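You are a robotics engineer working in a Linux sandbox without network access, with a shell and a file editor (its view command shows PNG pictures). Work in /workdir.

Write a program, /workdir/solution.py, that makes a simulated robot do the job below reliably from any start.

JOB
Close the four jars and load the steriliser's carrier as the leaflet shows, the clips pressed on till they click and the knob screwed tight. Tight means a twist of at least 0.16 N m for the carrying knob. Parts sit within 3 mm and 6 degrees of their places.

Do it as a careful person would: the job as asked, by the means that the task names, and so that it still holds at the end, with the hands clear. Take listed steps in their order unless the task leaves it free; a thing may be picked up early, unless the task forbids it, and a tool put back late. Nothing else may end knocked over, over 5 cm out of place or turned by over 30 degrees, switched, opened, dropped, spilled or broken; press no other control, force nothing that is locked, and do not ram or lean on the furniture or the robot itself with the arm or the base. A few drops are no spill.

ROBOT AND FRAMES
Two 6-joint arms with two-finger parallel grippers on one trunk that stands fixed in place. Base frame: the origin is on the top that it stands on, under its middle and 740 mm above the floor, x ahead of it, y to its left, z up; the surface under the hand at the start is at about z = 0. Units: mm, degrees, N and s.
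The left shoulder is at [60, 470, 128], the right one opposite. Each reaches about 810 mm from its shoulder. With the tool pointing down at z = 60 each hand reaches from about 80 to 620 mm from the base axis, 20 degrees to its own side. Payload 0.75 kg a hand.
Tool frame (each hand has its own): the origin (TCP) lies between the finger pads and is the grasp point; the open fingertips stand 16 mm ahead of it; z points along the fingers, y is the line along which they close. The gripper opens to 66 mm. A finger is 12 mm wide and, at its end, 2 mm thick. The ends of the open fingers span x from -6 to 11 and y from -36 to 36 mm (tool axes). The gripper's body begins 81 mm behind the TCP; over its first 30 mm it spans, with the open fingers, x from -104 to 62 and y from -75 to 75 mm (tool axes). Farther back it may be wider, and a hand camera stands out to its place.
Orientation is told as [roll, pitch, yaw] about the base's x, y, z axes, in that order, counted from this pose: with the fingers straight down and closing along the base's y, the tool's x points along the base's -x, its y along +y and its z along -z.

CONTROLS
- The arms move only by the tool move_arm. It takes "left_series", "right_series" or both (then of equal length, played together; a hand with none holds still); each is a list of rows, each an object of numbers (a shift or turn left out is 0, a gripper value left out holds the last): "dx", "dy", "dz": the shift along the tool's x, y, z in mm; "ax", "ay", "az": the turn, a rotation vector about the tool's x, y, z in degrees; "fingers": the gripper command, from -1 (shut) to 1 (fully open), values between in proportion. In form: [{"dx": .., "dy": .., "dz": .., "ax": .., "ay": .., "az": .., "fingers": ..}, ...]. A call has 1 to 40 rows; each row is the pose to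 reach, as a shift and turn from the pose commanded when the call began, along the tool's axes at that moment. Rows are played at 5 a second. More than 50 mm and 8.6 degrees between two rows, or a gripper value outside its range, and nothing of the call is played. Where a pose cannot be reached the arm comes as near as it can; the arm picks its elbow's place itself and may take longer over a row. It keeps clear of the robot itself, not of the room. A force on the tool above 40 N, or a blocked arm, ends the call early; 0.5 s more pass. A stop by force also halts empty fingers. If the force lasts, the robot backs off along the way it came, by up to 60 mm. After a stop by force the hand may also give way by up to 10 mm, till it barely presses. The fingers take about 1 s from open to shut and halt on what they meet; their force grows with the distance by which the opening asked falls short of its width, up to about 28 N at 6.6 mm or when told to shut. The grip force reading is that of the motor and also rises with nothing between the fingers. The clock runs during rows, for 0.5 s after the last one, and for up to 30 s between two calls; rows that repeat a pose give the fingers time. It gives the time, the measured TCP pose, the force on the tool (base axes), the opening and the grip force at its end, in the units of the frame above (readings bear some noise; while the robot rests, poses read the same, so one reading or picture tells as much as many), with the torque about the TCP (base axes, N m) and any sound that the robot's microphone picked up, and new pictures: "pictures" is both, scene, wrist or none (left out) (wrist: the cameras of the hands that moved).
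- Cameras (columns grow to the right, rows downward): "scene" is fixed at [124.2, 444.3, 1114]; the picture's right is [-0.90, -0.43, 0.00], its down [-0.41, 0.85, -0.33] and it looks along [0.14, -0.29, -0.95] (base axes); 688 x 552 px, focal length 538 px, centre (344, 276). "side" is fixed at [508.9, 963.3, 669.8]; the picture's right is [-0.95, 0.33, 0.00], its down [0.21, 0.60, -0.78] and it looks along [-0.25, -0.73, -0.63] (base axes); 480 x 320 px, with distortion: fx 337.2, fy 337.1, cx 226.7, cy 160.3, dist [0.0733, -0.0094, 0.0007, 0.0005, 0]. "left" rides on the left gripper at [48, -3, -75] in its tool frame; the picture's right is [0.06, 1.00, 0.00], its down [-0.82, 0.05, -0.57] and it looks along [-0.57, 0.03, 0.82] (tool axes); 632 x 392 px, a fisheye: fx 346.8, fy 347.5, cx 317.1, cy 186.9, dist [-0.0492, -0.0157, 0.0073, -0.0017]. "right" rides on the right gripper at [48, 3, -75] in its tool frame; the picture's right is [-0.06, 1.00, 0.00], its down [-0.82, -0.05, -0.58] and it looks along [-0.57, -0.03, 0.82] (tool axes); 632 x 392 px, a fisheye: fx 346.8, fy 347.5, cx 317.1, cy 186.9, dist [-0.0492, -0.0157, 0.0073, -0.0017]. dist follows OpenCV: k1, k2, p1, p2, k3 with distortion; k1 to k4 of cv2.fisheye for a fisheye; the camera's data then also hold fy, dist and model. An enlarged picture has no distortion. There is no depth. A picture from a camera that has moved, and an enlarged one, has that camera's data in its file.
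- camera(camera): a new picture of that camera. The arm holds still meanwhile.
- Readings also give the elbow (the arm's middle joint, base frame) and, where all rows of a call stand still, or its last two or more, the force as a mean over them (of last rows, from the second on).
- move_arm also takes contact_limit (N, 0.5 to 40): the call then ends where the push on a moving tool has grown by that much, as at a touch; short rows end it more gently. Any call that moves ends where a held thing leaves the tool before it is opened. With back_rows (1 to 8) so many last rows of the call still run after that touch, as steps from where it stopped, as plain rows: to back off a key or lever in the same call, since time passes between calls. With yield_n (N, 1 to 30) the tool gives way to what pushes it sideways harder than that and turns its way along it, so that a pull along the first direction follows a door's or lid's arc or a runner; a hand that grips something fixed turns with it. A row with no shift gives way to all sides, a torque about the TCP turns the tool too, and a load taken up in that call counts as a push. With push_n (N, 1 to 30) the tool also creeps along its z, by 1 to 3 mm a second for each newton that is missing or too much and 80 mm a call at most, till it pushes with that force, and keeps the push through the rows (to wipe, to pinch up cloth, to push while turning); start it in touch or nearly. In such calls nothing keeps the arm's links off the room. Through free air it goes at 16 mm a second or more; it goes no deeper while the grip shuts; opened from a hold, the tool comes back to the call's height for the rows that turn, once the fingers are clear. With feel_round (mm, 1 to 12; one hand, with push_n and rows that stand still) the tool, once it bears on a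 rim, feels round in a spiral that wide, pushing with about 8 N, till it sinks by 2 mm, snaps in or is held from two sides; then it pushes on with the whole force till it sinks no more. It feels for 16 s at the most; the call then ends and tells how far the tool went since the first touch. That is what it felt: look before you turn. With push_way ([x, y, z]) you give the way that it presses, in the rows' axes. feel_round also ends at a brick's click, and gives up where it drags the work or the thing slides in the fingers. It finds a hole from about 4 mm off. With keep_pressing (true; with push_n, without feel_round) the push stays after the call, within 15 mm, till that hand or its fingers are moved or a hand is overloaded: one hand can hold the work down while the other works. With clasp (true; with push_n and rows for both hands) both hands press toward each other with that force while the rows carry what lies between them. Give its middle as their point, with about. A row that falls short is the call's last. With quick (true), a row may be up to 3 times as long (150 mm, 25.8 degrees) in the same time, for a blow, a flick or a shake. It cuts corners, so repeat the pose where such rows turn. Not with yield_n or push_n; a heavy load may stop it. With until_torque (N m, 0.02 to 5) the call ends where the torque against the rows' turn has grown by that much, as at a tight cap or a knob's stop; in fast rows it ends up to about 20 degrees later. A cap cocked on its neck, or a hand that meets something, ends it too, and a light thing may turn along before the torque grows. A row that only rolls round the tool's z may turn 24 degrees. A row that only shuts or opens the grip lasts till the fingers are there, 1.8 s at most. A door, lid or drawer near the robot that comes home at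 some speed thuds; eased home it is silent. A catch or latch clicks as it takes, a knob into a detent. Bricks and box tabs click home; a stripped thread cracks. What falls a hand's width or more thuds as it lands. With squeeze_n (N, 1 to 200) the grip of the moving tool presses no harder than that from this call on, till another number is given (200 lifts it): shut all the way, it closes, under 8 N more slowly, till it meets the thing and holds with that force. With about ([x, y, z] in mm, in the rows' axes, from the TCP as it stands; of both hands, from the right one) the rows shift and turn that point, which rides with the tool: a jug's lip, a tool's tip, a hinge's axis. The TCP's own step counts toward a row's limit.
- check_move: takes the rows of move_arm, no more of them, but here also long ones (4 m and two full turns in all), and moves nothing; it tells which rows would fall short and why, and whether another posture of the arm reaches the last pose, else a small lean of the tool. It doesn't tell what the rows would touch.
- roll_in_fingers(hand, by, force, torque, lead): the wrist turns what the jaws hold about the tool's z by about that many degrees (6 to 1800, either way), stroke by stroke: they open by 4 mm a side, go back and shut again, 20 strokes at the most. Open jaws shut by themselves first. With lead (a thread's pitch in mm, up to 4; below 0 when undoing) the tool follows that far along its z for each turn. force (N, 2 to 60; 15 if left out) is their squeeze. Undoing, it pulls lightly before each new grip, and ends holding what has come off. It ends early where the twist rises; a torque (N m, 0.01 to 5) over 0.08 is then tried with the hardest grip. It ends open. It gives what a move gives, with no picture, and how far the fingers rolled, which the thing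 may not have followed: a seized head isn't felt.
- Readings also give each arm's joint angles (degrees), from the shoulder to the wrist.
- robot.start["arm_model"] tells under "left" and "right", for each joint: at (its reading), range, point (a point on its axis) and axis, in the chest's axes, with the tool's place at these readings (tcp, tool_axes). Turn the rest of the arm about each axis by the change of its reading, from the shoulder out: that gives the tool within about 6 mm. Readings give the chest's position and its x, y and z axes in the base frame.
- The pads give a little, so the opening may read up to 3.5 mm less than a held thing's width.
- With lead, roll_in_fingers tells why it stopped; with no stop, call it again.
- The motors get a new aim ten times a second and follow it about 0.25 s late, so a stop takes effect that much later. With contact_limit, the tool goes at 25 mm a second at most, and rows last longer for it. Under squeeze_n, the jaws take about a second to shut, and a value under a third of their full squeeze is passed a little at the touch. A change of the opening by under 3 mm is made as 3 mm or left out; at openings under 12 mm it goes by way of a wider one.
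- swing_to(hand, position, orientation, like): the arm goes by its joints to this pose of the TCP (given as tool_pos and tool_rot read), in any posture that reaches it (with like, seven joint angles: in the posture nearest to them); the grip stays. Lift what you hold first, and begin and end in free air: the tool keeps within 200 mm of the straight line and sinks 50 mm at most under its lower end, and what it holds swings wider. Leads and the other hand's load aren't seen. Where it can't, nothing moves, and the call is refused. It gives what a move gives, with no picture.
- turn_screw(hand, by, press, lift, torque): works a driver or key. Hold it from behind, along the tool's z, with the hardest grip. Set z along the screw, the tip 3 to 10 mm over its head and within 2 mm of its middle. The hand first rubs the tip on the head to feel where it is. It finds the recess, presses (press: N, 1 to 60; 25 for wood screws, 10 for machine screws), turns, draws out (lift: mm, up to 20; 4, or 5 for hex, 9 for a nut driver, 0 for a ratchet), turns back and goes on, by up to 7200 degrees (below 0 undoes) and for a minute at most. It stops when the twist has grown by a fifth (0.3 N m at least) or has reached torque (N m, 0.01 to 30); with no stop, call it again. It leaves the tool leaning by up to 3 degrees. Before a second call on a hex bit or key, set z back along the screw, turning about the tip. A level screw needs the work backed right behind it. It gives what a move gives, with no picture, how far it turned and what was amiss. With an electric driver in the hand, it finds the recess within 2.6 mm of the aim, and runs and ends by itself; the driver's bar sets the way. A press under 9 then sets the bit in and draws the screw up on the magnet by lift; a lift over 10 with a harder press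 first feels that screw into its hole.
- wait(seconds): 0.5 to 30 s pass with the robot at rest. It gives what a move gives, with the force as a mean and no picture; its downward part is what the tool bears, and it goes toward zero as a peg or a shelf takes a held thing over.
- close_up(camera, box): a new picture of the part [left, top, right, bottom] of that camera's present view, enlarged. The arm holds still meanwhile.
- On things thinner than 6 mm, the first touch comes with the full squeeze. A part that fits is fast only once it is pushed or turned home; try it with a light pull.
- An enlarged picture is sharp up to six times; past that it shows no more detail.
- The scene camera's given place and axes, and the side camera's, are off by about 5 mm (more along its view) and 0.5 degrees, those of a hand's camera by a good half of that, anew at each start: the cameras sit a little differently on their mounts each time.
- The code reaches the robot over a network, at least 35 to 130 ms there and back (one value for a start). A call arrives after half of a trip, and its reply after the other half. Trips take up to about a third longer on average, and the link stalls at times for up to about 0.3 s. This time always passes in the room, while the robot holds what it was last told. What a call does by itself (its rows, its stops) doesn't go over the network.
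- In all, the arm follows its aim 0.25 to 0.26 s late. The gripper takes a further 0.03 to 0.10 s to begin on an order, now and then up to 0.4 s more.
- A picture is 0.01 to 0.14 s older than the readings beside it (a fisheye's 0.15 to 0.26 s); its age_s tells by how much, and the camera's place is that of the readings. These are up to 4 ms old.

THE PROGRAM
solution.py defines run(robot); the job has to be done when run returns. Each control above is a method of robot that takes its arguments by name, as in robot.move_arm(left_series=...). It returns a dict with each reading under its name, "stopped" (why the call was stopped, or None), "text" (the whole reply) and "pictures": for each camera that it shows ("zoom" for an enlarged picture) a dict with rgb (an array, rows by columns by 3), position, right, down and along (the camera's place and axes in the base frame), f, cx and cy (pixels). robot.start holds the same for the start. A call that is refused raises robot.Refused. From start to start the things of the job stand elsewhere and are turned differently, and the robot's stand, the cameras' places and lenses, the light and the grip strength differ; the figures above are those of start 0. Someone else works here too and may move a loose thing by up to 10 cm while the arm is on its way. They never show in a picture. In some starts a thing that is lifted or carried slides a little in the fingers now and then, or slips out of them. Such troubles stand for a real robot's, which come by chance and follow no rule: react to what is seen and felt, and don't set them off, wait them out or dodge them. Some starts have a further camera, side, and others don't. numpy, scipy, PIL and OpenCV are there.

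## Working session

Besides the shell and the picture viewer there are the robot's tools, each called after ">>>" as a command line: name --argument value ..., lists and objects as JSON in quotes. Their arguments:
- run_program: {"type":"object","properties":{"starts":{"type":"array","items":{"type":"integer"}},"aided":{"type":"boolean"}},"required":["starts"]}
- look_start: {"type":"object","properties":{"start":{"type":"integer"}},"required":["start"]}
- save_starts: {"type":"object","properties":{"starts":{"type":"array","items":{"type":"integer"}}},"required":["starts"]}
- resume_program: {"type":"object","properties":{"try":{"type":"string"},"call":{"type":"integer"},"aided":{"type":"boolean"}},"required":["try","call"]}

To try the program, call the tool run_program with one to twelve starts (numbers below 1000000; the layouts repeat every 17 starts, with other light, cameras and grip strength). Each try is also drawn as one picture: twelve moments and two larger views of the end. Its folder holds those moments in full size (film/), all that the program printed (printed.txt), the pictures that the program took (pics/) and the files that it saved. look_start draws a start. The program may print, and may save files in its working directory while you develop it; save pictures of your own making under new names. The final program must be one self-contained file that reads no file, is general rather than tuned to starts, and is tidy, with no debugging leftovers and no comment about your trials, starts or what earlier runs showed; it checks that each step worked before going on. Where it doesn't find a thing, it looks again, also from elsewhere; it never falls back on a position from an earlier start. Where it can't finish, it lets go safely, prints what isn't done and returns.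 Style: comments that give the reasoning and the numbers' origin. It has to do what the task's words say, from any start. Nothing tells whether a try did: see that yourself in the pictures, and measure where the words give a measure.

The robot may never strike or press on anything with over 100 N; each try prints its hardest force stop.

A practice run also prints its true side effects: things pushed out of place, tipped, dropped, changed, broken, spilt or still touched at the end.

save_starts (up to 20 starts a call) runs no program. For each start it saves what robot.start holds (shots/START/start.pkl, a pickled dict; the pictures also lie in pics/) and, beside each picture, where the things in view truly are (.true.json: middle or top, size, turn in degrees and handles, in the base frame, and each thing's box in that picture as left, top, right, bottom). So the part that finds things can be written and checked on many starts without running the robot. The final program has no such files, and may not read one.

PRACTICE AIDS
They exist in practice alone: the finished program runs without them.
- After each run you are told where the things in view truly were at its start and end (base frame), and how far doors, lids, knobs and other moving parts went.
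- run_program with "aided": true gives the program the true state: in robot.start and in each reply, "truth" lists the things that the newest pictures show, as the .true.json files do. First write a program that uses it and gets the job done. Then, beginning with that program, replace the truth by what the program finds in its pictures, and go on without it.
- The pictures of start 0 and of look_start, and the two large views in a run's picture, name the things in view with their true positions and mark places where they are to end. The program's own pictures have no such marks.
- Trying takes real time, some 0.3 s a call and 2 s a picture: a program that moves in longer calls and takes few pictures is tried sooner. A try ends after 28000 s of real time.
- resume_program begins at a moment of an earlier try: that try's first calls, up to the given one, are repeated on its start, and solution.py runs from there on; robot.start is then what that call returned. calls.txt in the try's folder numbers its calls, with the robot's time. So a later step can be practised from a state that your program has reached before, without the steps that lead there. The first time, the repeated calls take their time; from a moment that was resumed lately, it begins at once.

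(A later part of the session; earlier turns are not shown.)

```bash
cd /workdir && cat src/a_geometry.py src/b_camera.py src/c_arm.py
```

```text
"""Close four preserving jars and load the steriliser's carrier.

Units are mm, degrees and N. A pose is a 4 x 4 matrix; most helpers also take stacks of poses.
The world frame is the robot's base frame, with z = 0 on the table.
"""
import copy
import functools
import itertools

import cv2
import numpy as np
from scipy import ndimage, optimize
from scipy.spatial.transform import Rotation


class Trouble(Exception):
    """A step did not go as planned; the caller looks again and retries."""


class Lost(Trouble):
    """A thing is not where it was thought to be."""

    def __init__(self, thing):
        super().__init__(f"the {thing.kind.name} is not where it was")
        self.thing = thing


# ---------------------------------------------------------------------------------------------
# Geometry
# ---------------------------------------------------------------------------------------------

def turn(axis, angle):
    """The pose that turns about the axis 'x', 'y' or 'z'."""
    angle = np.radians(angle)
    i, j = {"x": (1, 2), "y": (2, 0), "z": (0, 1)}[axis]
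    pose = np.tile(np.eye(4), np.shape(angle) + (1, 1))
    pose[..., i, i] = pose[..., j, j] = np.cos(angle)
    pose[..., j, i] = np.sin(angle)
    pose[..., i, j] = -np.sin(angle)
    return pose


def shift(x=0.0, y=0.0, z=0.0):
    offset = np.stack(np.broadcast_arrays(x, y, z), -1)
    pose = np.tile(np.eye(4), offset.shape[:-1] + (1, 1))
    pose[..., :3, 3] = offset
    return pose


def to_pose(six):
    """The pose of a shift and a rotation vector, six numbers in all."""
    six = np.asarray(six, float)
    pose = shift(six[..., 0], six[..., 1], six[..., 2])
    turns = Rotation.from_rotvec(np.radians(six[..., 3:]).reshape(-1, 3)).as_matrix()
    pose[..., :3, :3] = turns.reshape(six.shape[:-1] + (3, 3))
    return pose


def to_six(pose):
    turns = Rotation.from_matrix(pose[..., :3, :3].reshape(-1, 3, 3)).as_rotvec(degrees=True)
    return np.concatenate([pose[..., :3, 3], turns.reshape(pose.shape[:-2] + (3,))], -1)


def inverse(pose):
    return np.linalg.inv(pose)


def apply(pose, points):
    """Points (n x 3) carried by a pose, or by each pose of a stack."""
    return np.asarray(points, float) @ np.swapaxes(pose[..., :3, :3], -1, -2) + pose[..., None, :3, 3]


def nudge(pose, six):
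    """The pose shifted along, and turned in place about, the axes of its parent frame."""
    step = to_pose(six)
    moved = step @ pose
    moved[..., :3, 3] = pose[..., :3, 3] + step[..., :3, 3]
    return moved


def gap(pose, start):
    """The six numbers with which nudge() takes start to pose."""
    step = pose @ inverse(start)
    step[..., :3, 3] = pose[..., :3, 3] - start[..., :3, 3]
    return to_six(step)


def length(vectors):
    return np.linalg.norm(vectors, axis=-1)


def unit(vectors):
    return vectors / (length(vectors)[..., None] + 1e-12)


def wrap(angle, period=360.0):
    return (angle + period / 2) % period - period / 2


def bearing(vector):
    return np.degrees(np.arctan2(vector[..., 1], vector[..., 0]))


def lean(pose):
    """The angle between a pose's z axis and the vertical."""
    return np.degrees(np.arccos(np.clip(pose[..., 2, 2], -1, 1)))


def grid(*axes):
    """All combinations of the given values, one in each row."""
    return np.stack(np.meshgrid(*axes, indexing="ij"), -1).reshape(-1, len(axes)).astype(float)


# ---------------------------------------------------------------------------------------------
# Cameras
# ---------------------------------------------------------------------------------------------

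class View:
    """One picture with its lens and its pose (x right, y down, z along the view)."""

    def __init__(self, picture):
        self.rgb = np.ascontiguousarray(picture["rgb"])
        self.pose = shift(*picture["position"])
        axes = np.transpose([picture["right"], picture["down"], picture["along"]])
        self.pose[:3, :3] = Rotation.from_matrix(axes).as_matrix()
        self.focal = np.array([picture["f"], picture.get("fy", picture["f"])], float)
        self.centre = np.array([picture["cx"], picture["cy"]], float)
        self.fisheye = picture["dist"] if picture.get("model") == "fisheye" else None
        self.hidden = np.zeros(self.rgb.shape[:2], bool)    # pixels that show the robot itself
        self.layers = {}

    def layer(self, name, make):
        """An image worked out from the picture, made only once."""
        if name not in self.layers:
            self.layers[name] = make()
        return self.layers[name]

    @property
    def colours(self):
        return self.layer("colours", lambda: self.rgb.astype(np.float32))

    @property
    def eye(self):
        return self.pose[:3, 3]

    @property
    def size(self):
        return np.array(self.rgb.shape[1::-1])

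    def at(self, pose):
        """The same picture, taken to have been shot from another pose."""
        other = copy.copy(self)
        other.pose, other.layers = pose, dict(self.layers)
        return other

    def scale(self, pose):
        """Pixels per mm at this place."""
        return self.focal[0] / length(pose[:3, 3] - self.eye)

    def bend(self, angle):
        """The fisheye's radius, in focal lengths, for a ray at this angle (radians)."""
        return angle * np.polyval([*self.fisheye[::-1], 1.0], angle * angle)

    def pixels(self, points):
        local = (np.asarray(points, float) - self.eye) @ self.pose[:3, :3]
        if self.fisheye is None:
            flat = local[..., :2] / np.maximum(local[..., 2:], 1e-3)
        else:
            # The lens polynomial holds only a little beyond the picture's corners (1.15 rad).
            angle = np.arctan2(length(local[..., :2]), local[..., 2])
            radius = np.where(angle < 1.3, self.bend(angle), angle)
            flat = unit(local[..., :2]) * radius[..., None]
        return flat * self.focal + self.centre

    def rays(self, pixels):
        flat = (np.asarray(pixels, float) - self.centre) / self.focal
        if self.fisheye is not None:
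            radius = angle = length(flat)[..., None] + 1e-9
            for _ in range(8):
                angle = angle * radius / self.bend(angle)
            flat = unit(flat) * np.tan(angle)
        return unit(np.concatenate([flat, np.ones_like(flat[..., :1])], -1)) @ self.pose[:3, :3].T

    def on_level(self, pixels, height):
        """Where the rays of these pixels meet the level plane at this height."""
        rays = self.rays(pixels)
        return self.eye + rays * (height - self.eye[2]) / np.minimum(rays[..., 2:], -1e-3)

    def shows(self, pixels, border=3):
        """Which pixels lie in the picture and not on the robot."""
        inside = np.all((pixels >= border) & (pixels < self.size - 1 - border), -1)
        return inside & ~self.sample(self.hidden, pixels)

    def sample(self, image, pixels):
        cells = np.clip(np.rint(pixels), 0, self.size - 1).astype(int)
        return image[cells[..., 1], cells[..., 0]]

    def hide(self, points, margin):
        """Mark the convex hull of these points, widened by margin pixels, as robot."""
        hull = cv2.convexHull(np.clip(self.pixels(points), -2e4, 2e4).astype(np.int32))
        mask = self.hidden.astype(np.uint8)
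        cv2.fillConvexPoly(mask, hull, 1)
        cv2.polylines(mask, [hull], True, 1, max(1, int(2 * margin)))
        self.hidden = mask > 0

    def box_round(self, points, margin, aspect):
        """A close-up box of this width-to-height ratio that holds the points, as far as it can."""
        pixels = np.clip(self.pixels(points), 0, self.size)
        low, high = pixels.min(0) - margin, pixels.max(0) + margin
        # Enlarging more than six times shows no more detail.
        width = max(high[0] - low[0], (high[1] - low[1]) * aspect, self.size[0] / 6)
        span = np.minimum([width, width / aspect], self.size)
        low = np.clip((low + high - span) / 2, 0, self.size - span)
        return [int(v) for v in (*low, *(low + span))]


# ---------------------------------------------------------------------------------------------
# Arms
# ---------------------------------------------------------------------------------------------

# Link lengths and joint ranges as robot.start["arm_model"] gives them. Joints are counted here so
# that both arms share one chain; MIRROR turns them into the left arm's readings.
SHOULDERS = {"left": shift(60, 470, 128), "right": shift(60, -470, 128)}
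MIRROR = {"left": np.array([-1, 1, 1, -1, 1, -1]), "right": np.ones(6)}
ELBOW_OFFSET, UPPER_ARM, FOREARM, HAND_LENGTH = 59.55, 300.0, 300.0, 200.0
FINGERS_DOWN = turn("y", 180)       # the tool pose that reads as roll = pitch = yaw = 0
FULL_OPENING = 66.0

# The joints are kept some degrees inside their ranges, which leaves room for the lead of the aim.
# The elbow is also kept from stretching out and the wrist from straightening, where a small move
# of the tool takes a large one of the joints.
JOINT_LOW = np.array([-165, -95, 26, -160, 14, -166])
JOINT_HIGH = np.array([165, 64, 168, 160, 120, 166])

# Rough link masses (kg). They only give the shape of the gravity load; its effect is learnt.
UPPER_ARM_MASS, FOREARM_MASS, HAND_MASS = 0.8, 0.95, 1.1


def chain(joints):
    """The poses of the upper arm, forearm and tool, seen from the shoulder."""
    q = np.moveaxis(np.asarray(joints, float), -1, 0)
    upper = turn("z", q[0]) @ turn("y", q[1])
    fore = upper @ shift(ELBOW_OFFSET, 0, UPPER_ARM) @ turn("y", q[2] - 90)
    wrist = fore @ shift(FOREARM) @ turn("x", q[3]) @ turn("y", q[4]) @ turn("x", q[5])
    return upper, fore, wrist @ shift(HAND_LENGTH) @ turn("y", 90)


def solve_chain(tool):
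    """The joints, elbow up and wrist bent down, for tool poses seen from the shoulder.

    Out of reach the elbow comes out straight, which JOINT_LOW rules out.
    """
    wrist = tool[..., :3, 3] - HAND_LENGTH * tool[..., :3, 2]
    upper = np.hypot(ELBOW_OFFSET, UPPER_ARM)
    crank = np.arctan2(ELBOW_OFFSET, UPPER_ARM)
    bend = np.arccos(np.clip((length(wrist) ** 2 - upper ** 2 - FOREARM ** 2) / (2 * upper * FOREARM), -1, 1))
    rise = (np.arctan2(length(wrist[..., :2]), wrist[..., 2])
            - np.arctan2(FOREARM * np.sin(bend), upper + FOREARM * np.cos(bend)))
    waist, shoulder, elbow = bearing(wrist), np.degrees(rise - crank), np.degrees(bend + crank)
    rest = turn("y", 90 - shoulder - elbow) @ turn("z", -waist) @ tool @ turn("y", -90)
    hand = np.degrees([np.arctan2(rest[..., 1, 0], -rest[..., 2, 0]),
                       np.arccos(np.clip(rest[..., 0, 0], -1, 1)),
                       np.arctan2(rest[..., 0, 1], rest[..., 0, 2])])
    return np.stack([waist, shoulder, elbow, *hand], -1)


def gravity_load(joints):
    """The torque (N m) that the arm's own weight puts on each joint."""
    upper, fore, tool = chain(joints)
    elbow, wrist = fore[..., :3, 3], tool[..., :3, 3] - HAND_LENGTH * tool[..., :3, 2]
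    hand = wrist + 0.42 * HAND_LENGTH * tool[..., :3, 2]
    forearm = 0.4 * elbow + 0.6 * wrist
    on_wrist = HAND_MASS * (hand - wrist)
    on_elbow = HAND_MASS * (hand - elbow) + FOREARM_MASS * (forearm - elbow)
    on_shoulder = HAND_MASS * hand + FOREARM_MASS * forearm + UPPER_ARM_MASS * 0.7 * elbow
    pitch_axis = (fore @ turn("x", np.asarray(joints)[..., 3]))[..., :3, 1]
    levers = [(on_shoulder, upper[..., :3, 1]), (on_elbow, upper[..., :3, 1]),
              (on_wrist, fore[..., :3, 0]), (on_wrist, pitch_axis)]
    loads = [np.sum(np.cross(lever, [0, 0, -9.81e-3]) * axis, -1) for lever, axis in levers]
    return np.stack([0 * loads[0], *loads, 0 * loads[0]], -1)


def jacobian(joints):
    """The tool's shift and turn (rows) for one degree of each joint (columns)."""
    return gap(chain(joints + 0.01 * np.eye(6))[2], chain(joints)[2]).T / 0.01


def resample(path, pace, gentle=False):
    """A path of joints in even steps of the tool, with short ones at its ends if gentle."""
    tools = chain(path)[2]
    steps = gap(tools[1:], tools[:-1])
    # A row may be 50 mm or 8.6 degrees long, so a degree counts for 5.8 mm.
    way = np.cumsum([0, *np.maximum(length(steps[:, :3]), 5.8 * length(steps[:, 3:])) + 1e-6])
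    ends = [0.2, 0.55] if gentle and way[-1] > 3 * pace else []
    marks = np.cumsum([0, *ends, *np.ones(int(way[-1] / pace - 2 * sum(ends)) + 1), *ends[::-1]])
    return np.transpose([np.interp(marks / marks[-1], way / way[-1], joint) for joint in path.T])


class Lead:
    """How far each joint's aim must lie beyond the place where the joint is to come to rest.

    A soft joint hangs under its load and stops short by its friction, which grows with the load
    and depends on the side that it comes from. A Kalman filter learns these three parts, and a
    fourth that holds only nearby, from every free move.
    """

    # Repeated moves to one aim scatter by this much at the tool (mm and degrees).
    SCATTER = np.array([0.5, 0.5, 0.8, 0.15, 0.17, 0.13])

    def __init__(self):
        # First guesses, from stepping each joint to and fro.
        self.weights = grid([0], [0.15] * 6, [0], [0])
        self.weights[1:3] = [-0.1, 0.3, 0.04, 0], [-0.09, 0.15, 0.04, 0]
        self.weights[3:5, 0] = -0.45, -0.25
        self.doubt = np.diag(np.tile([0.08, 0.12, 0.04, 0.1], 6) ** 2)

    @staticmethod
    def terms(joints, sides):
        load = gravity_load(joints)
        return np.stack([load, sides, sides * np.abs(load), np.ones_like(load)], -1)

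    def expect(self, joints, sides):
        return np.sum(self.terms(joints, sides) * self.weights, -1)

    def learn(self, joints, sides, lead, travel):
        drift = min(0.01 + 0.003 * travel, 0.08)
        self.doubt += np.diag(np.tile([0, drift / 5, 0, drift], 6) ** 2)
        moved = sides != 0
        terms = (np.eye(6)[:, :, None] * self.terms(joints, sides)).reshape(6, 24)[moved]
        scatter = (np.linalg.pinv(jacobian(joints)) * self.SCATTER)[moved]
        noise = scatter @ scatter.T + 0.03 ** 2 * np.eye(len(scatter))
        gain = self.doubt @ terms.T @ np.linalg.inv(terms @ self.doubt @ terms.T + noise)
        self.weights += (gain @ (lead[moved] - terms @ self.weights.ravel())).reshape(6, 4)
        self.doubt -= gain @ terms @ self.doubt


class Arm:
    """One arm with its hand camera. Joints are always those that the motors read."""

    # The readings' error, found by calibration: an offset and a flex under load (degrees per N m)
    # for each joint, then shift and turn of the shoulder and of the camera on the hand.
    OFFSET, FLEX, BASE, MOUNT = slice(0, 6), slice(6, 12), slice(12, 18), slice(18, 24)
    # What this make of arm has in common, and how far one arm may differ from that.
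    USUAL = np.array([0, -0.1, 0.25, 0, 0, 0, 0, 0, -0.06, -0.08, -0.02, 0, *[0] * 12])
    SPREAD = np.array([1, 0.6, 0.6, 3, 3, 3, 0.01, 0.03, 0.07, 0.07, 0.07, 0.01,
                       10, 10, 2, 0.3, 0.3, 0.3, 3, 3, 3, 0.35, 0.35, 0.35])

    def __init__(self, robot, side):
        self.robot, self.side = robot, side
        self.lens = View(robot.start["pictures"][side])
        self.mount = inverse(self.read_pose(robot.start)) @ self.lens.pose
        self.errors = self.USUAL.copy()
        self.lead = Lead()
        self.aim = None         # the commanded joints; None while they are not known
        self.take(robot.start)

    # ----- where the arm is

    def read_pose(self, reply):
        pose = shift(*reply[self.side + "_tool_pos"])
        pose[:3, :3] = Rotation.from_euler("xyz", reply[self.side + "_tool_rot"], degrees=True).as_matrix()
        return pose @ FINGERS_DOWN

    def read_joints(self, pose):
        return solve_chain(inverse(SHOULDERS[self.side]) @ pose)

    def take(self, reply):
        self.reply = reply
        self.joints = self.read_joints(self.read_pose(reply))
        self.opening = reply[self.side + "_grip_width"]

    def links(self, joints, errors=None):
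        """The true poses of the upper arm, forearm and tool for these joint readings."""
        errors = self.errors if errors is None else errors
        true = joints + errors[..., self.OFFSET] + errors[..., self.FLEX] * gravity_load(joints)
        base = SHOULDERS[self.side] @ to_pose(errors[..., self.BASE])
        return [base @ link for link in chain(true)]

    def tool(self, joints=None):
        return self.links(self.joints if joints is None else joints)[2]

    def camera(self, joints, errors=None):
        errors = self.errors if errors is None else errors
        return self.links(joints, errors)[2] @ nudge(self.mount, errors[..., self.MOUNT])

    def solve(self, tool):
        """The joint readings at which the tool truly has this pose."""
        base = SHOULDERS[self.side] @ to_pose(self.errors[self.BASE])
        joints = solve_chain(inverse(base) @ tool) - self.errors[self.OFFSET]
        return joints - self.errors[self.FLEX] * gravity_load(joints)

    @staticmethod
    def allows(joints):
        return np.all((joints >= JOINT_LOW) & (joints <= JOINT_HIGH), -1)

    def without_fingers(self, view, opening):
        levels = [16, -20, -58]
        spans = np.transpose([*finger_outline(opening, levels), levels])
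        corners = np.vstack([grid(span[:2], span[2:4], span[4:]) for span in spans])
        view = view.at(self.camera(self.joints))
        for side in (1, -1):
            view.hide(apply(self.tool(), corners * [1, side, 1]), 0.02 * view.focal[0])
        return view

    def picture(self, points=None, margin=25):
        """An enlarged picture of these points, or else the whole view, with the fingers masked."""
        if points is None:
            shot = self.robot.camera(camera=self.side)["pictures"][self.side]
        else:
            box = self.lens.at(self.camera(self.joints)).box_round(points, margin, 1.0)
            shot = self.robot.close_up(camera=self.side, box=box)["pictures"]["zoom"]
        return self.without_fingers(View(shot), self.opening)

    # ----- moving

    def anchor(self):
        """Make the commanded pose known: rows are relative to it, and a stop changes it."""
        self.aim = self.joints + self.lead.expect(self.joints, np.zeros(6))
        pose = SHOULDERS[self.side] @ chain(self.aim)[2]
        angles = Rotation.from_matrix((pose @ FINGERS_DOWN)[:3, :3]).as_euler("xyz", degrees=True)
        like = np.insert(self.aim * MIRROR[self.side], 2, 0.0)
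        self.take(self.robot.swing_to(hand=self.side, position=pose[:3, 3].tolist(),
                                      orientation=angles.tolist(), like=like.tolist()))

    def send(self, aims, fingers=None, **options):
        """Play one row for each aim. Tells why the robot stopped early, if it did."""
        tools = chain(np.vstack([self.aim, aims]))[2]
        rows = [dict(zip(("dx", "dy", "dz", "ax", "ay", "az"), row.tolist()))
                for row in to_six(inverse(tools[0]) @ tools[1:])]
        if fingers is not None:
            rows = [dict(row, fingers=fingers) for row in rows]
        self.take(self.robot.move_arm(**{self.side + "_series": rows}, **options))
        self.aim = None if self.reply["stopped"] else aims[-1]
        return self.reply["stopped"]

    def follow(self, path, pace=40.0, learn=True, **options):
        """Run along a path of joints, at about pace mm a row, with each joint's lead added."""
        if self.aim is None:
            self.anchor()
        path = resample(np.vstack([self.joints, path]), pace, gentle=True)
        sides = np.zeros_like(path)
        for i in range(1, len(path)):
            # A joint that has next to no way left is not worth turning back.
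            needed = np.abs(path[i - 1:] - path[i - 1]).max(0) > 0.05
            sides[i] = np.where(needed, np.sign(path[i] - path[i - 1]), sides[i - 1])
        aims = np.vstack([self.aim, (path + self.lead.expect(path, sides))[1:]])
        # Where a joint turns back its lead jumps, which can make a row too long.
        aims = np.vstack([resample(aims[i:i + 2], 47)[1:] for i in range(len(aims) - 1)] + [aims[-1]])
        # Calls are short enough for their turn to stay under half a circle.
        for part in np.array_split(aims, (len(aims) - 1) // 22 + 1):
            if self.send(part, **options):
                return self.reply["stopped"]
        if learn:
            # Only a joint that has come a fair way from one side shows its friction.
            sides = sides[-1] * (np.abs(path[-4:] - path[-1]).max(0) > 0.25)
            self.lead.learn(self.joints, sides, self.aim - self.joints, np.abs(path[-1] - path[0]).sum())
        return None

    def go(self, path, pace=40.0):
        """Follow a path through free air."""
        stopped = self.follow(path, pace)
        if stopped:
            raise Trouble(f"the {self.side} arm was stopped: {stopped}")

    def line(self, tool):
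        """The joints along the straight line from the tool's present pose to this one."""
        start = self.tool()
        return self.solve(nudge(start, np.linspace(0, 1, 9)[1:, None] * gap(tool, start)))

    def settle(self, tool, point, away, within=1.0, tries=4):
        """Bring a point that rides with the tool to its place, coming from the direction away.

        Tiny corrections are lost in the joints' friction, so each try backs every joint off by
        about half a degree and comes in afresh, with the lead learnt from the try before.
        """
        goal = self.solve(tool)
        back = self.solve(nudge(tool, [*(7 * away), 0, 0, 0])) - goal
        back[[0, 3]] = 0.4, -0.6    # waist and forearm roll, in the senses that cancel at the tool
        back = np.copysign(np.maximum(np.abs(back), 0.4), back)
        for _ in range(tries):
            self.go([goal + back, goal], pace=6)
            miss = self.miss(tool, point)
            log('  settle',miss)  # DEV
            if length(miss) < within:
                break
        return miss

    def miss(self, tool, point):
        """How far a point that rides with the tool is from where this pose would have it."""
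        return (apply(self.tool(), [point]) - apply(tool, [point]))[0]

    def set_fingers(self, opening, squeeze=200):
        if self.aim is None:
            self.anchor()
        self.send(np.tile(self.aim, (3, 1)), float(2 * opening / FULL_OPENING - 1), squeeze_n=squeeze)
```

```bash
cd /workdir && cat src/d_room.py src/e_edges.py
```

```text
# ---------------------------------------------------------------------------------------------
# Keeping clear of things
# ---------------------------------------------------------------------------------------------

def block(x, y, top, radius=0.0, half=(0.0, 0.0), yaw=0.0):
    """An obstacle that stands on the table: a rectangle widened by a radius, up to a height."""
    return np.array([x, y, yaw, *half, radius, top], float)


# The trunk's pole and foot and the arms' feet, measured in the scene pictures.
ROBOT_BLOCKS = [block(0, 0, 1200, 25), block(0, 0, 60, 55)] + [
    part for y in (470, -470) for part in (block(60, y, 25, 105), block(60, y, 165, 65))]


def finger_outline(opening, levels):
    """For each level (tool z) the finger's span in x and its inner and outer y.

    Measured in close-ups that one hand took of the other: the fingers are wedges whose inner
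    faces part by 4 degrees toward the hand.
    """
    half = opening / 2
    return (np.interp(levels, [-58, -40, 16], [-26, -18.7, -1.7]),
            np.interp(levels, [-58, -20, 16], [29, 16, 8.2]),
            half + np.interp(levels, [-80, 16], [7, 0]),
            half + np.interp(levels, [-60, -20, 16], [28, 15.2, 1.85]))


def hand_balls(opening):
    """Balls (x, y, z, radius) in the tool frame that cover the hand, margin included.

    The margin grows from the fingertips, which the hand camera guides, to the hand's body.
    """
    levels = np.array([16, 9, 0, -10, -22, -34, -46, -58, -70])
    balls = [grid(np.linspace(left, right, 3 if z > -5 else 5), [-outer, -inner, inner, outer], z,
                  np.interp(z, [-58, 16], [3.5, 0.8]))
             for z, left, right, inner, outer in zip(levels, *finger_outline(opening, levels))]
    balls += [grid([-18, 0, 18], np.linspace(-66, 66, 9), [-92], [15]),        # the fingers' rail
              grid([34, 50], [0], [-85], [17]),                                # the camera
              grid([-101, -88, -72], [-11, 11], [-110, -132], [18]),           # the box opposite it
              grid([0], [0], [-135, -165, -200], [48])]                        # motor and wrist
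    return np.vstack(balls)


def carried(pose, balls):
    """Balls taken along by a pose, or by each pose of a stack."""
    centres = apply(pose, balls[:, :3])
    return np.concatenate([centres, np.broadcast_to(balls[:, 3:], centres.shape[:-1] + (1,))], -1)


def beside(x, y, obstacle):
    """How far these places are from a block, seen from above; below 0 inside it."""
    middle_x, middle_y, yaw, half_x, half_y, rounding, _ = obstacle
    cos, sin = np.cos(np.radians(yaw)), np.sin(np.radians(yaw))
    u = np.abs(cos * (x - middle_x) + sin * (y - middle_y)) - half_x
    v = np.abs(cos * (y - middle_y) - sin * (x - middle_x)) - half_y
    return np.hypot(np.maximum(u, 0), np.maximum(v, 0)) + np.minimum(np.maximum(u, v), 0) - rounding


def clearance(balls, blocks, enough=40.0):
    """The least gap between each set of balls and the blocks or the table, up to enough."""
    x, y, z, radius = np.moveaxis(balls, -1, 0)
    gaps = np.minimum(z - radius, enough)
    for obstacle in blocks:
        middle_x, middle_y, _, half_x, half_y, rounding, top = obstacle
        span = np.hypot(half_x, half_y) + rounding + enough + radius.max(initial=0)
        if x.size and x.min() - span < middle_x < x.max() + span and y.min() - span < middle_y < y.max() + span:
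            near = (z - radius < top + enough) & (np.abs(x - middle_x) < span) & (np.abs(y - middle_y) < span)
            aside, above = beside(x[near], y[near], obstacle), z[near] - top
            outside = np.hypot(np.maximum(aside, 0), np.maximum(above, 0))
            gaps[near] = np.minimum(gaps[near], outside + np.minimum(np.maximum(aside, above), 0) - radius[near])
    return gaps.min(-1)


def arm_clearance(arm, joints, balls, blocks, enough=40.0):
    """The clearance of the forearm, and of balls that ride with the tool, at each posture."""
    _, fore, tool = arm.links(joints)
    forearm = grid(np.linspace(0, 270, 10), [0], [0], [38])
    return clearance(np.concatenate([carried(tool, balls), carried(fore, forearm)], -2), blocks, enough)


def between(*postures):
    """A path through these postures, in steps of 2 degrees of the arm or 6 of the wrist."""
    legs = [np.linspace(a, b, int(np.max(np.abs(b - a) / [2, 2, 2, 6, 6, 6])) + 2)[1:]
            for a, b in zip(postures, postures[1:])]
    return np.vstack(legs)


def raised(arm, joints, balls, height, reach):
    """The posture lifted until its lowest ball is at this height, and drawn in to this reach."""
    tool = arm.tool(joints)
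    rise = max(0.0, height - np.min(apply(tool, balls[:, :3])[:, 2] - balls[:, 3]))
    wrist = tool[:3, 3] - HAND_LENGTH * tool[:3, 2] + [0, 0, rise] - SHOULDERS[arm.side][:3, 3]
    room = min(reach, np.sqrt(max(595.0 ** 2 - wrist[2] ** 2, 1.0)))    # 595 mm: the elbow's limit
    pull = wrist[:2] * (min(1.0, room / length(wrist[:2])) - 1)
    lifted = arm.solve(nudge(tool, [*pull, rise, 0, 0, 0]))
    if np.abs(lifted - joints)[[3, 5]].max() > 60:
        lifted[3:] = joints[3:]     # keeping the tool's attitude would flip the wrist
    return np.clip(lifted, JOINT_LOW, JOINT_HIGH)


def route(arm, goal, balls, blocks, start=None):
    """A path to the goal posture: straight if that is free, else up, across and down."""
    start = arm.joints if start is None else start
    ends = arm_clearance(arm, np.array([start, goal]), balls, blocks)
    best, best_spare = None, -np.inf
    for height, reach in [(0, 600), (110, 600), (175, 600), (225, 600), (270, 600), (240, 400), (300, 280)]:
        path = between(start, *(raised(arm, q, balls, height, reach) for q in (start, goal)), goal)
        # On the way the arm trails its path by a centimetre or two, so it needs 28 mm; close to
        # its ends it only has to gain on the room that it has there.
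        tips = arm.tool(np.vstack([start, path]))[:, :3, 3]
        way = np.cumsum(length(np.diff(tips, axis=0)))
        need = np.minimum(28, np.minimum(ends[0] + 0.15 * way, ends[1] + 0.15 * (way[-1] - way)) - 1)
        gaps = arm_clearance(arm, path, balls, blocks)
        spare = np.min(gaps - need)
        if spare >= 0:
            return path
        if spare > best_spare and np.all(gaps >= np.minimum(need / 3, need)):
            best, best_spare = path, spare
    if best is None:
        raise Trouble(f"no free way for the {arm.side} arm")
    return best


# ---------------------------------------------------------------------------------------------
# Finding a shape's pose by its edges
# ---------------------------------------------------------------------------------------------
# A shape is a table of samples along its edges. A row holds the point, the edge's direction, the
# normals of the two faces that meet there, and how much the sample counts when none, one or both
# of these faces look at the camera.
POINT, ALONG, FACE_A, FACE_B, COUNTS = (slice(i, i + 3) for i in range(0, 15, 3))
SHARP, SOFT, OUTLINE, HOLLOW, GLASS, UNSEEN = (
    (0, 1, 1), (0, 1, 0.4), (0, 1, 0), (0, 0, 0.5), (0.4, 1, 0.7), (0, 0, 0))


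def edge(start, end, face_a, face_b, counts, step=2.5):
    start, end = np.array(start, float), np.array(end, float)
    parts = max(1, round(length(end - start) / step))
    return np.array([[*(start + (end - start) * (i + 0.5) / parts), *unit(end - start), *face_a, *face_b, *counts]
                     for i in range(parts)])


def moved(pose, edges):
    """The samples carried by a pose, or a copy of them for each pose of a stack."""
    vectors = edges[:, :12].reshape(-1, 3) @ np.swapaxes(pose[..., :3, :3], -1, -2)
    vectors[..., ::4, :] += pose[..., None, :3, 3]
    vectors = vectors.reshape(-1, 12)
    return np.hstack([vectors, np.tile(edges[:, COUNTS], (len(vectors) // len(edges), 1))])


def lathe(*profile, step=2.5):
    """A round body; its profile of (radius, height, counts) runs up the outside and down the inside."""
    corners = np.array([[radius, 0, height] for radius, height, _ in profile], float)
    faces = unit(np.cross([0, 1, 0], np.diff(corners, axis=0)))
    edges = []
    for corner, (_, _, counts), below, above in zip(corners[1:], profile[1:], faces, faces[1:]):
        if any(counts):
            angles = np.linspace(0, 360, max(16, round(2 * np.pi * corner[0] / step)), endpoint=False)
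            edges.append(moved(turn("z", angles), np.array([[*corner, 0, 1, 0, *below, *above, *counts]])))
    # A smooth side has an edge only where it turns away from the camera.
    for start, end, face, (_, _, counts) in zip(corners, corners[1:], faces, profile[1:]):
        if face[0] > 0.7 and length(end - start) > 3 and any(counts):
            halves = apply(turn("z", [-5, 5]), [face])[:, 0]
            edges.append(moved(turn("z", np.arange(0, 360, 10)), edge(start, end, *halves, OUTLINE, step)))
    return np.vstack(edges)


def prism(corners, low, high, counts=SHARP, step=2.5):
    """A polygon, given anticlockwise, drawn out from one height to another."""
    corners = np.array(corners, float)
    ahead = np.roll(corners, -1, 0)
    faces = unit(np.cross(np.pad(ahead - corners, [(0, 0), (0, 1)]), [0, 0, 1]))
    edges = []
    for a, b, face, before in zip(corners, ahead, faces, np.roll(faces, 1, 0)):
        edges += [edge([*a, z], [*b, z], face, [0, 0, up], counts, step) for z, up in ((low, -1), (high, 1))]
        bend = np.cross(before, face)[2]
        edges.append(edge([*a, low], [*a, high], before, face,
                          counts if bend > 0.5 else OUTLINE if bend > 0 else HOLLOW if bend < -0.5 else UNSEEN, step))
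    return np.vstack(edges)


def cuboid(left, right, front, back, low, high, counts=SHARP, step=2.5):
    return prism([(left, front), (right, front), (right, back), (left, back)], low, high, counts, step)


def unobstructed(points, eye, pillars):
    """Which points the eye sees past these upright cylinders (x, y, radius, top)."""
    free = np.ones(len(points), bool)
    sight = eye - points
    for x, y, radius, top in pillars:
        offset = [x, y] - points[:, :2]
        below_top = np.clip((top - points[:, 2]) / np.maximum(sight[:, 2], 1e-6), 0, 1)
        nearest = np.clip(np.sum(offset * sight[:, :2], 1) / (length(sight[:, :2]) ** 2 + 1e-6), 0, below_top)
        free &= (below_top == 0) | (length(offset - nearest[:, None] * sight[:, :2]) > radius)
    return free


class Shape:
    """The edges of a thing. With a tone, a measure of its colour, only rises of that tone count."""

    def __init__(self, *edges, tone=None):
        self.edges = np.vstack(edges)
        self.tone = tone

    def outline(self, view, pose, pillars=()):
        """The samples that face the camera, how much each counts, and which of them nothing hides."""
        sight = apply(inverse(pose), [view.eye]) - self.edges[:, POINT]
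        facing = sum(np.sum(sight * self.edges[:, face], 1) > 0 for face in (FACE_A, FACE_B))
        counts = np.choose(facing, self.edges[:, COUNTS].T)
        edges, counts = self.edges[counts > 0], counts[counts > 0]
        points = apply(pose, edges[:, POINT])
        return edges, counts, view.shows(view.pixels(points)) & unobstructed(points, view.eye, pillars)

    def image(self, view):
        return view.layer(self.tone, lambda: cv2.GaussianBlur(
            view.colours if self.tone is None else self.tone(view.colours).astype(np.float32), (0, 0), 0.6))


def project(view, poses, edges):
    """Each sample's pixel, and the direction in the picture that leads out across its edge."""
    pixels, ahead, outward = (view.pixels(apply(poses, edges[:, POINT] + 0.1 * way))
                              for way in (0, edges[:, ALONG], edges[:, FACE_A] + edges[:, FACE_B]))
    across = unit(ahead - pixels)[..., ::-1] * [1, -1]
    return pixels, across * np.copysign(1, np.sum(across * (outward - pixels), -1))[..., None]


def nearest_edges(image, pixels, across, width):
    """How far across each sample the likeliest edge lies (pixels), and how steep it is."""
    steps = np.arange(-round(5 * width) - 3, round(5 * width) + 4) / 2
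    aside = np.array([-1.5, 0, 1.5])[:, None, None, None] * (across[:, None, ::-1] * [1, -1])
    places = (pixels[:, None] + steps[:, None] * across[:, None] + aside).astype(np.float32)
    strips = [cv2.remap(image, strip, None, cv2.INTER_CUBIC, borderMode=cv2.BORDER_REPLICATE) for strip in places]
    profile = sum(strips) / 3
    slope, lengthwise = profile[:, :-2] - profile[:, 2:], (strips[2] - strips[0])[:, 1:-1] / 3
    slope, lengthwise = ((length(slope), length(lengthwise)) if image.ndim == 3
                         else (np.maximum(slope, 0), np.abs(lengthwise)))
    slope = np.sqrt(np.maximum(slope ** 2 - (2 * lengthwise) ** 2, 0))     # drops edges over 27 degrees askew
    before, here, after = slope[:, :-2], slope[:, 1:-1], slope[:, 2:]
    peaks = np.sqrt(here) * ((here > before) & (here >= after)) * np.exp(-0.5 * (steps[2:-2] / width) ** 2)
    best = np.arange(len(pixels)), peaks.argmax(1)
    between_steps = 0.25 * (before - after)[best] / np.minimum((before + after - 2 * here)[best], -1e-6)
    return steps[2:-2][best[1]] + np.clip(between_steps, -0.25, 0.25), here[best] * (peaks[best] > 0)


class Fit:
    """The pose, close to a first guess, at which a shape's edges lie on those in the views.

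    doubt holds the guess's six standard deviations, or, in columns, the ways in which it may be
    wrong. score is the share of the samples in sight that lie on an edge; seen is the share of all
    samples that are in sight; weight is the inverse covariance that the pictures alone give.
    """

    FAINT, CLEAR = 1.2, 6.0     # steepness (grey levels per pixel) of picture noise and of a sure edge
    SCATTER = 0.1               # pixels; what is left of the errors when all samples are averaged

    def __init__(self, shape, views, guess, doubt, start=None, widths=(3, 2, 1.4, 1, 1), pillars=()):
        modes = np.diag(doubt) if np.ndim(doubt) == 1 else doubt
        self.pose = guess if start is None else start
        amounts = np.linalg.lstsq(modes, gap(self.pose, guess), rcond=None)[0]
        for width in widths:
            slopes, misses, steep, counts, total = map(np.concatenate, zip(
                *(self.compare(shape, view, width, pillars) for view in views)))
            sure = np.clip((steep - self.FAINT) / (self.CLEAR - self.FAINT), 0, 1) ** 0.5
            step = np.zeros(len(amounts))
            for _ in range(4):
                left = misses - slopes @ modes @ step
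                weights = counts * sure / (1 + (2 * left / width) ** 2) / (total.mean() * (width * self.SCATTER) ** 2)
                self.weight = slopes.T * weights @ slopes
                step = np.linalg.solve(modes.T @ self.weight @ modes + np.eye(len(step)),
                                       modes.T @ (slopes.T @ (weights * misses)) - amounts)
            amounts += step
            self.pose = nudge(guess, modes @ amounts)
        self.score = np.sum(counts * sure * np.exp(-0.5 * (left / widths[-1]) ** 2)) / max(counts.sum(), 1e-6)
        self.seen = counts.sum() / total.sum()
        self.stray = length(amounts)    # standard deviations between the guess and the result

    def compare(self, shape, view, width, pillars):
        edges, counts, free = shape.outline(view, self.pose, pillars)
        pixels, across = project(view, self.pose, edges)
        nudged = view.pixels(apply(nudge(self.pose, 0.01 * np.eye(6)), edges[:, POINT]))
        slopes = np.sum((nudged - pixels) * across, -1).T / 0.01
        misses, steep = nearest_edges(shape.image(view), np.clip(pixels, -9, 9999), across, width)
        return slopes, misses, steep, counts * free, [counts.sum()]


def edge_field(image, hidden, blur):
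    """At each pixel, the edges nearby as a vector; colour edges have no sign, so their angle is doubled."""
    image = cv2.GaussianBlur(image, (0, 0), max(0.5, blur / 3))
    right, down = (cv2.Sobel(image, cv2.CV_32F, *order, scale=max(1, blur / 2) / 8) for order in ((1, 0), (0, 1)))
    if image.ndim == 3:
        dot = functools.partial(np.einsum, "ijk,ijk->ij")
        field = np.dstack([dot(right, right) - dot(down, down), 2 * dot(right, down)])
        field /= length(field)[..., None] + (0.6 * Fit.CLEAR) ** 2
    else:
        field = -np.dstack([right, down])
        field /= length(field)[..., None] + Fit.CLEAR
    return cv2.GaussianBlur(field * ~hidden[..., None], (0, 0), blur)


def scan(shape, view, guesses, shifts, step, keep, pillars):
    """Try each guess at each shift, which lie step mm apart, and give the best few poses."""
    blur = max(1.0, round(1.1 * step * view.scale(guesses[0])) / 2)
    image = shape.image(view)
    field = view.layer((shape.tone, blur), lambda: edge_field(image, view.hidden, blur))
    scores = []
    for guess in guesses:
        edges, counts, _ = shape.outline(view, guess)
        few = np.random.default_rng(0).permutation(len(edges))[:220]
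        points = apply(guess, edges[few, POINT])
        counts = counts[few] * unobstructed(points, view.eye, pillars) / counts[few].sum()
        right, down = project(view, guess, edges[few])[1].T
        expected = [right * right - down * down, 2 * right * down] if image.ndim == 3 else [right, down]
        places = view.pixels(points + shifts[:, None]).astype(np.float32)
        found = cv2.remap(field, places, None, cv2.INTER_LINEAR)
        scores.append(found.reshape(len(shifts), -1) @ (np.transpose(expected) * counts[:, None]).ravel())
    poses = (shift(*shifts.T) @ np.array(guesses)[:, None]).reshape(-1, 4, 4)
    order = np.argsort(-np.ravel(scores))[:400]
    marks = apply(poses[order], shape.edges[::len(shape.edges) // 12, POINT])
    best = []
    for i in range(len(order)):
        if len(best) < keep and all(length(marks[i] - marks[j]).max() > 2.1 * step for j in best):
            best.append(i)
    return poses[order[best]]


def locate(shape, view, guesses, doubt, spread, step, plane=np.eye(3), keep=3, pillars=(), centred=False):
    """The best fit within spread mm of the guesses, along the first two columns of plane.

    The doubt is counted from the first guess if centred, else from each pose that the scan finds.
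    """
    span = np.arange(-round(spread / step), round(spread / step) + 1) * step
    scale = view.scale(guesses[0])
    last = max(1.0, 0.3 * scale)    # the shapes are true to about 0.3 mm
    widths = [*np.geomspace(max(0.8 * step * scale, 2 * last), last, 5), last]
    fits = [Fit(shape, [view], guesses[0] if centred else start, doubt, start, widths, pillars)
            for start in scan(shape, view, guesses, grid(span, span, [0]) @ plane.T, step, keep, pillars)]
    return max(fits, key=lambda fit: fit.score)


def about(point, pose, doubt):
    """The ways in which a pose may be wrong, if it turns about this point and not its origin."""
    return gap(shift(*point) @ to_pose(0.01 * np.diag(doubt)) @ shift(*-np.asarray(point)) @ pose, pose).T / 0.01
```

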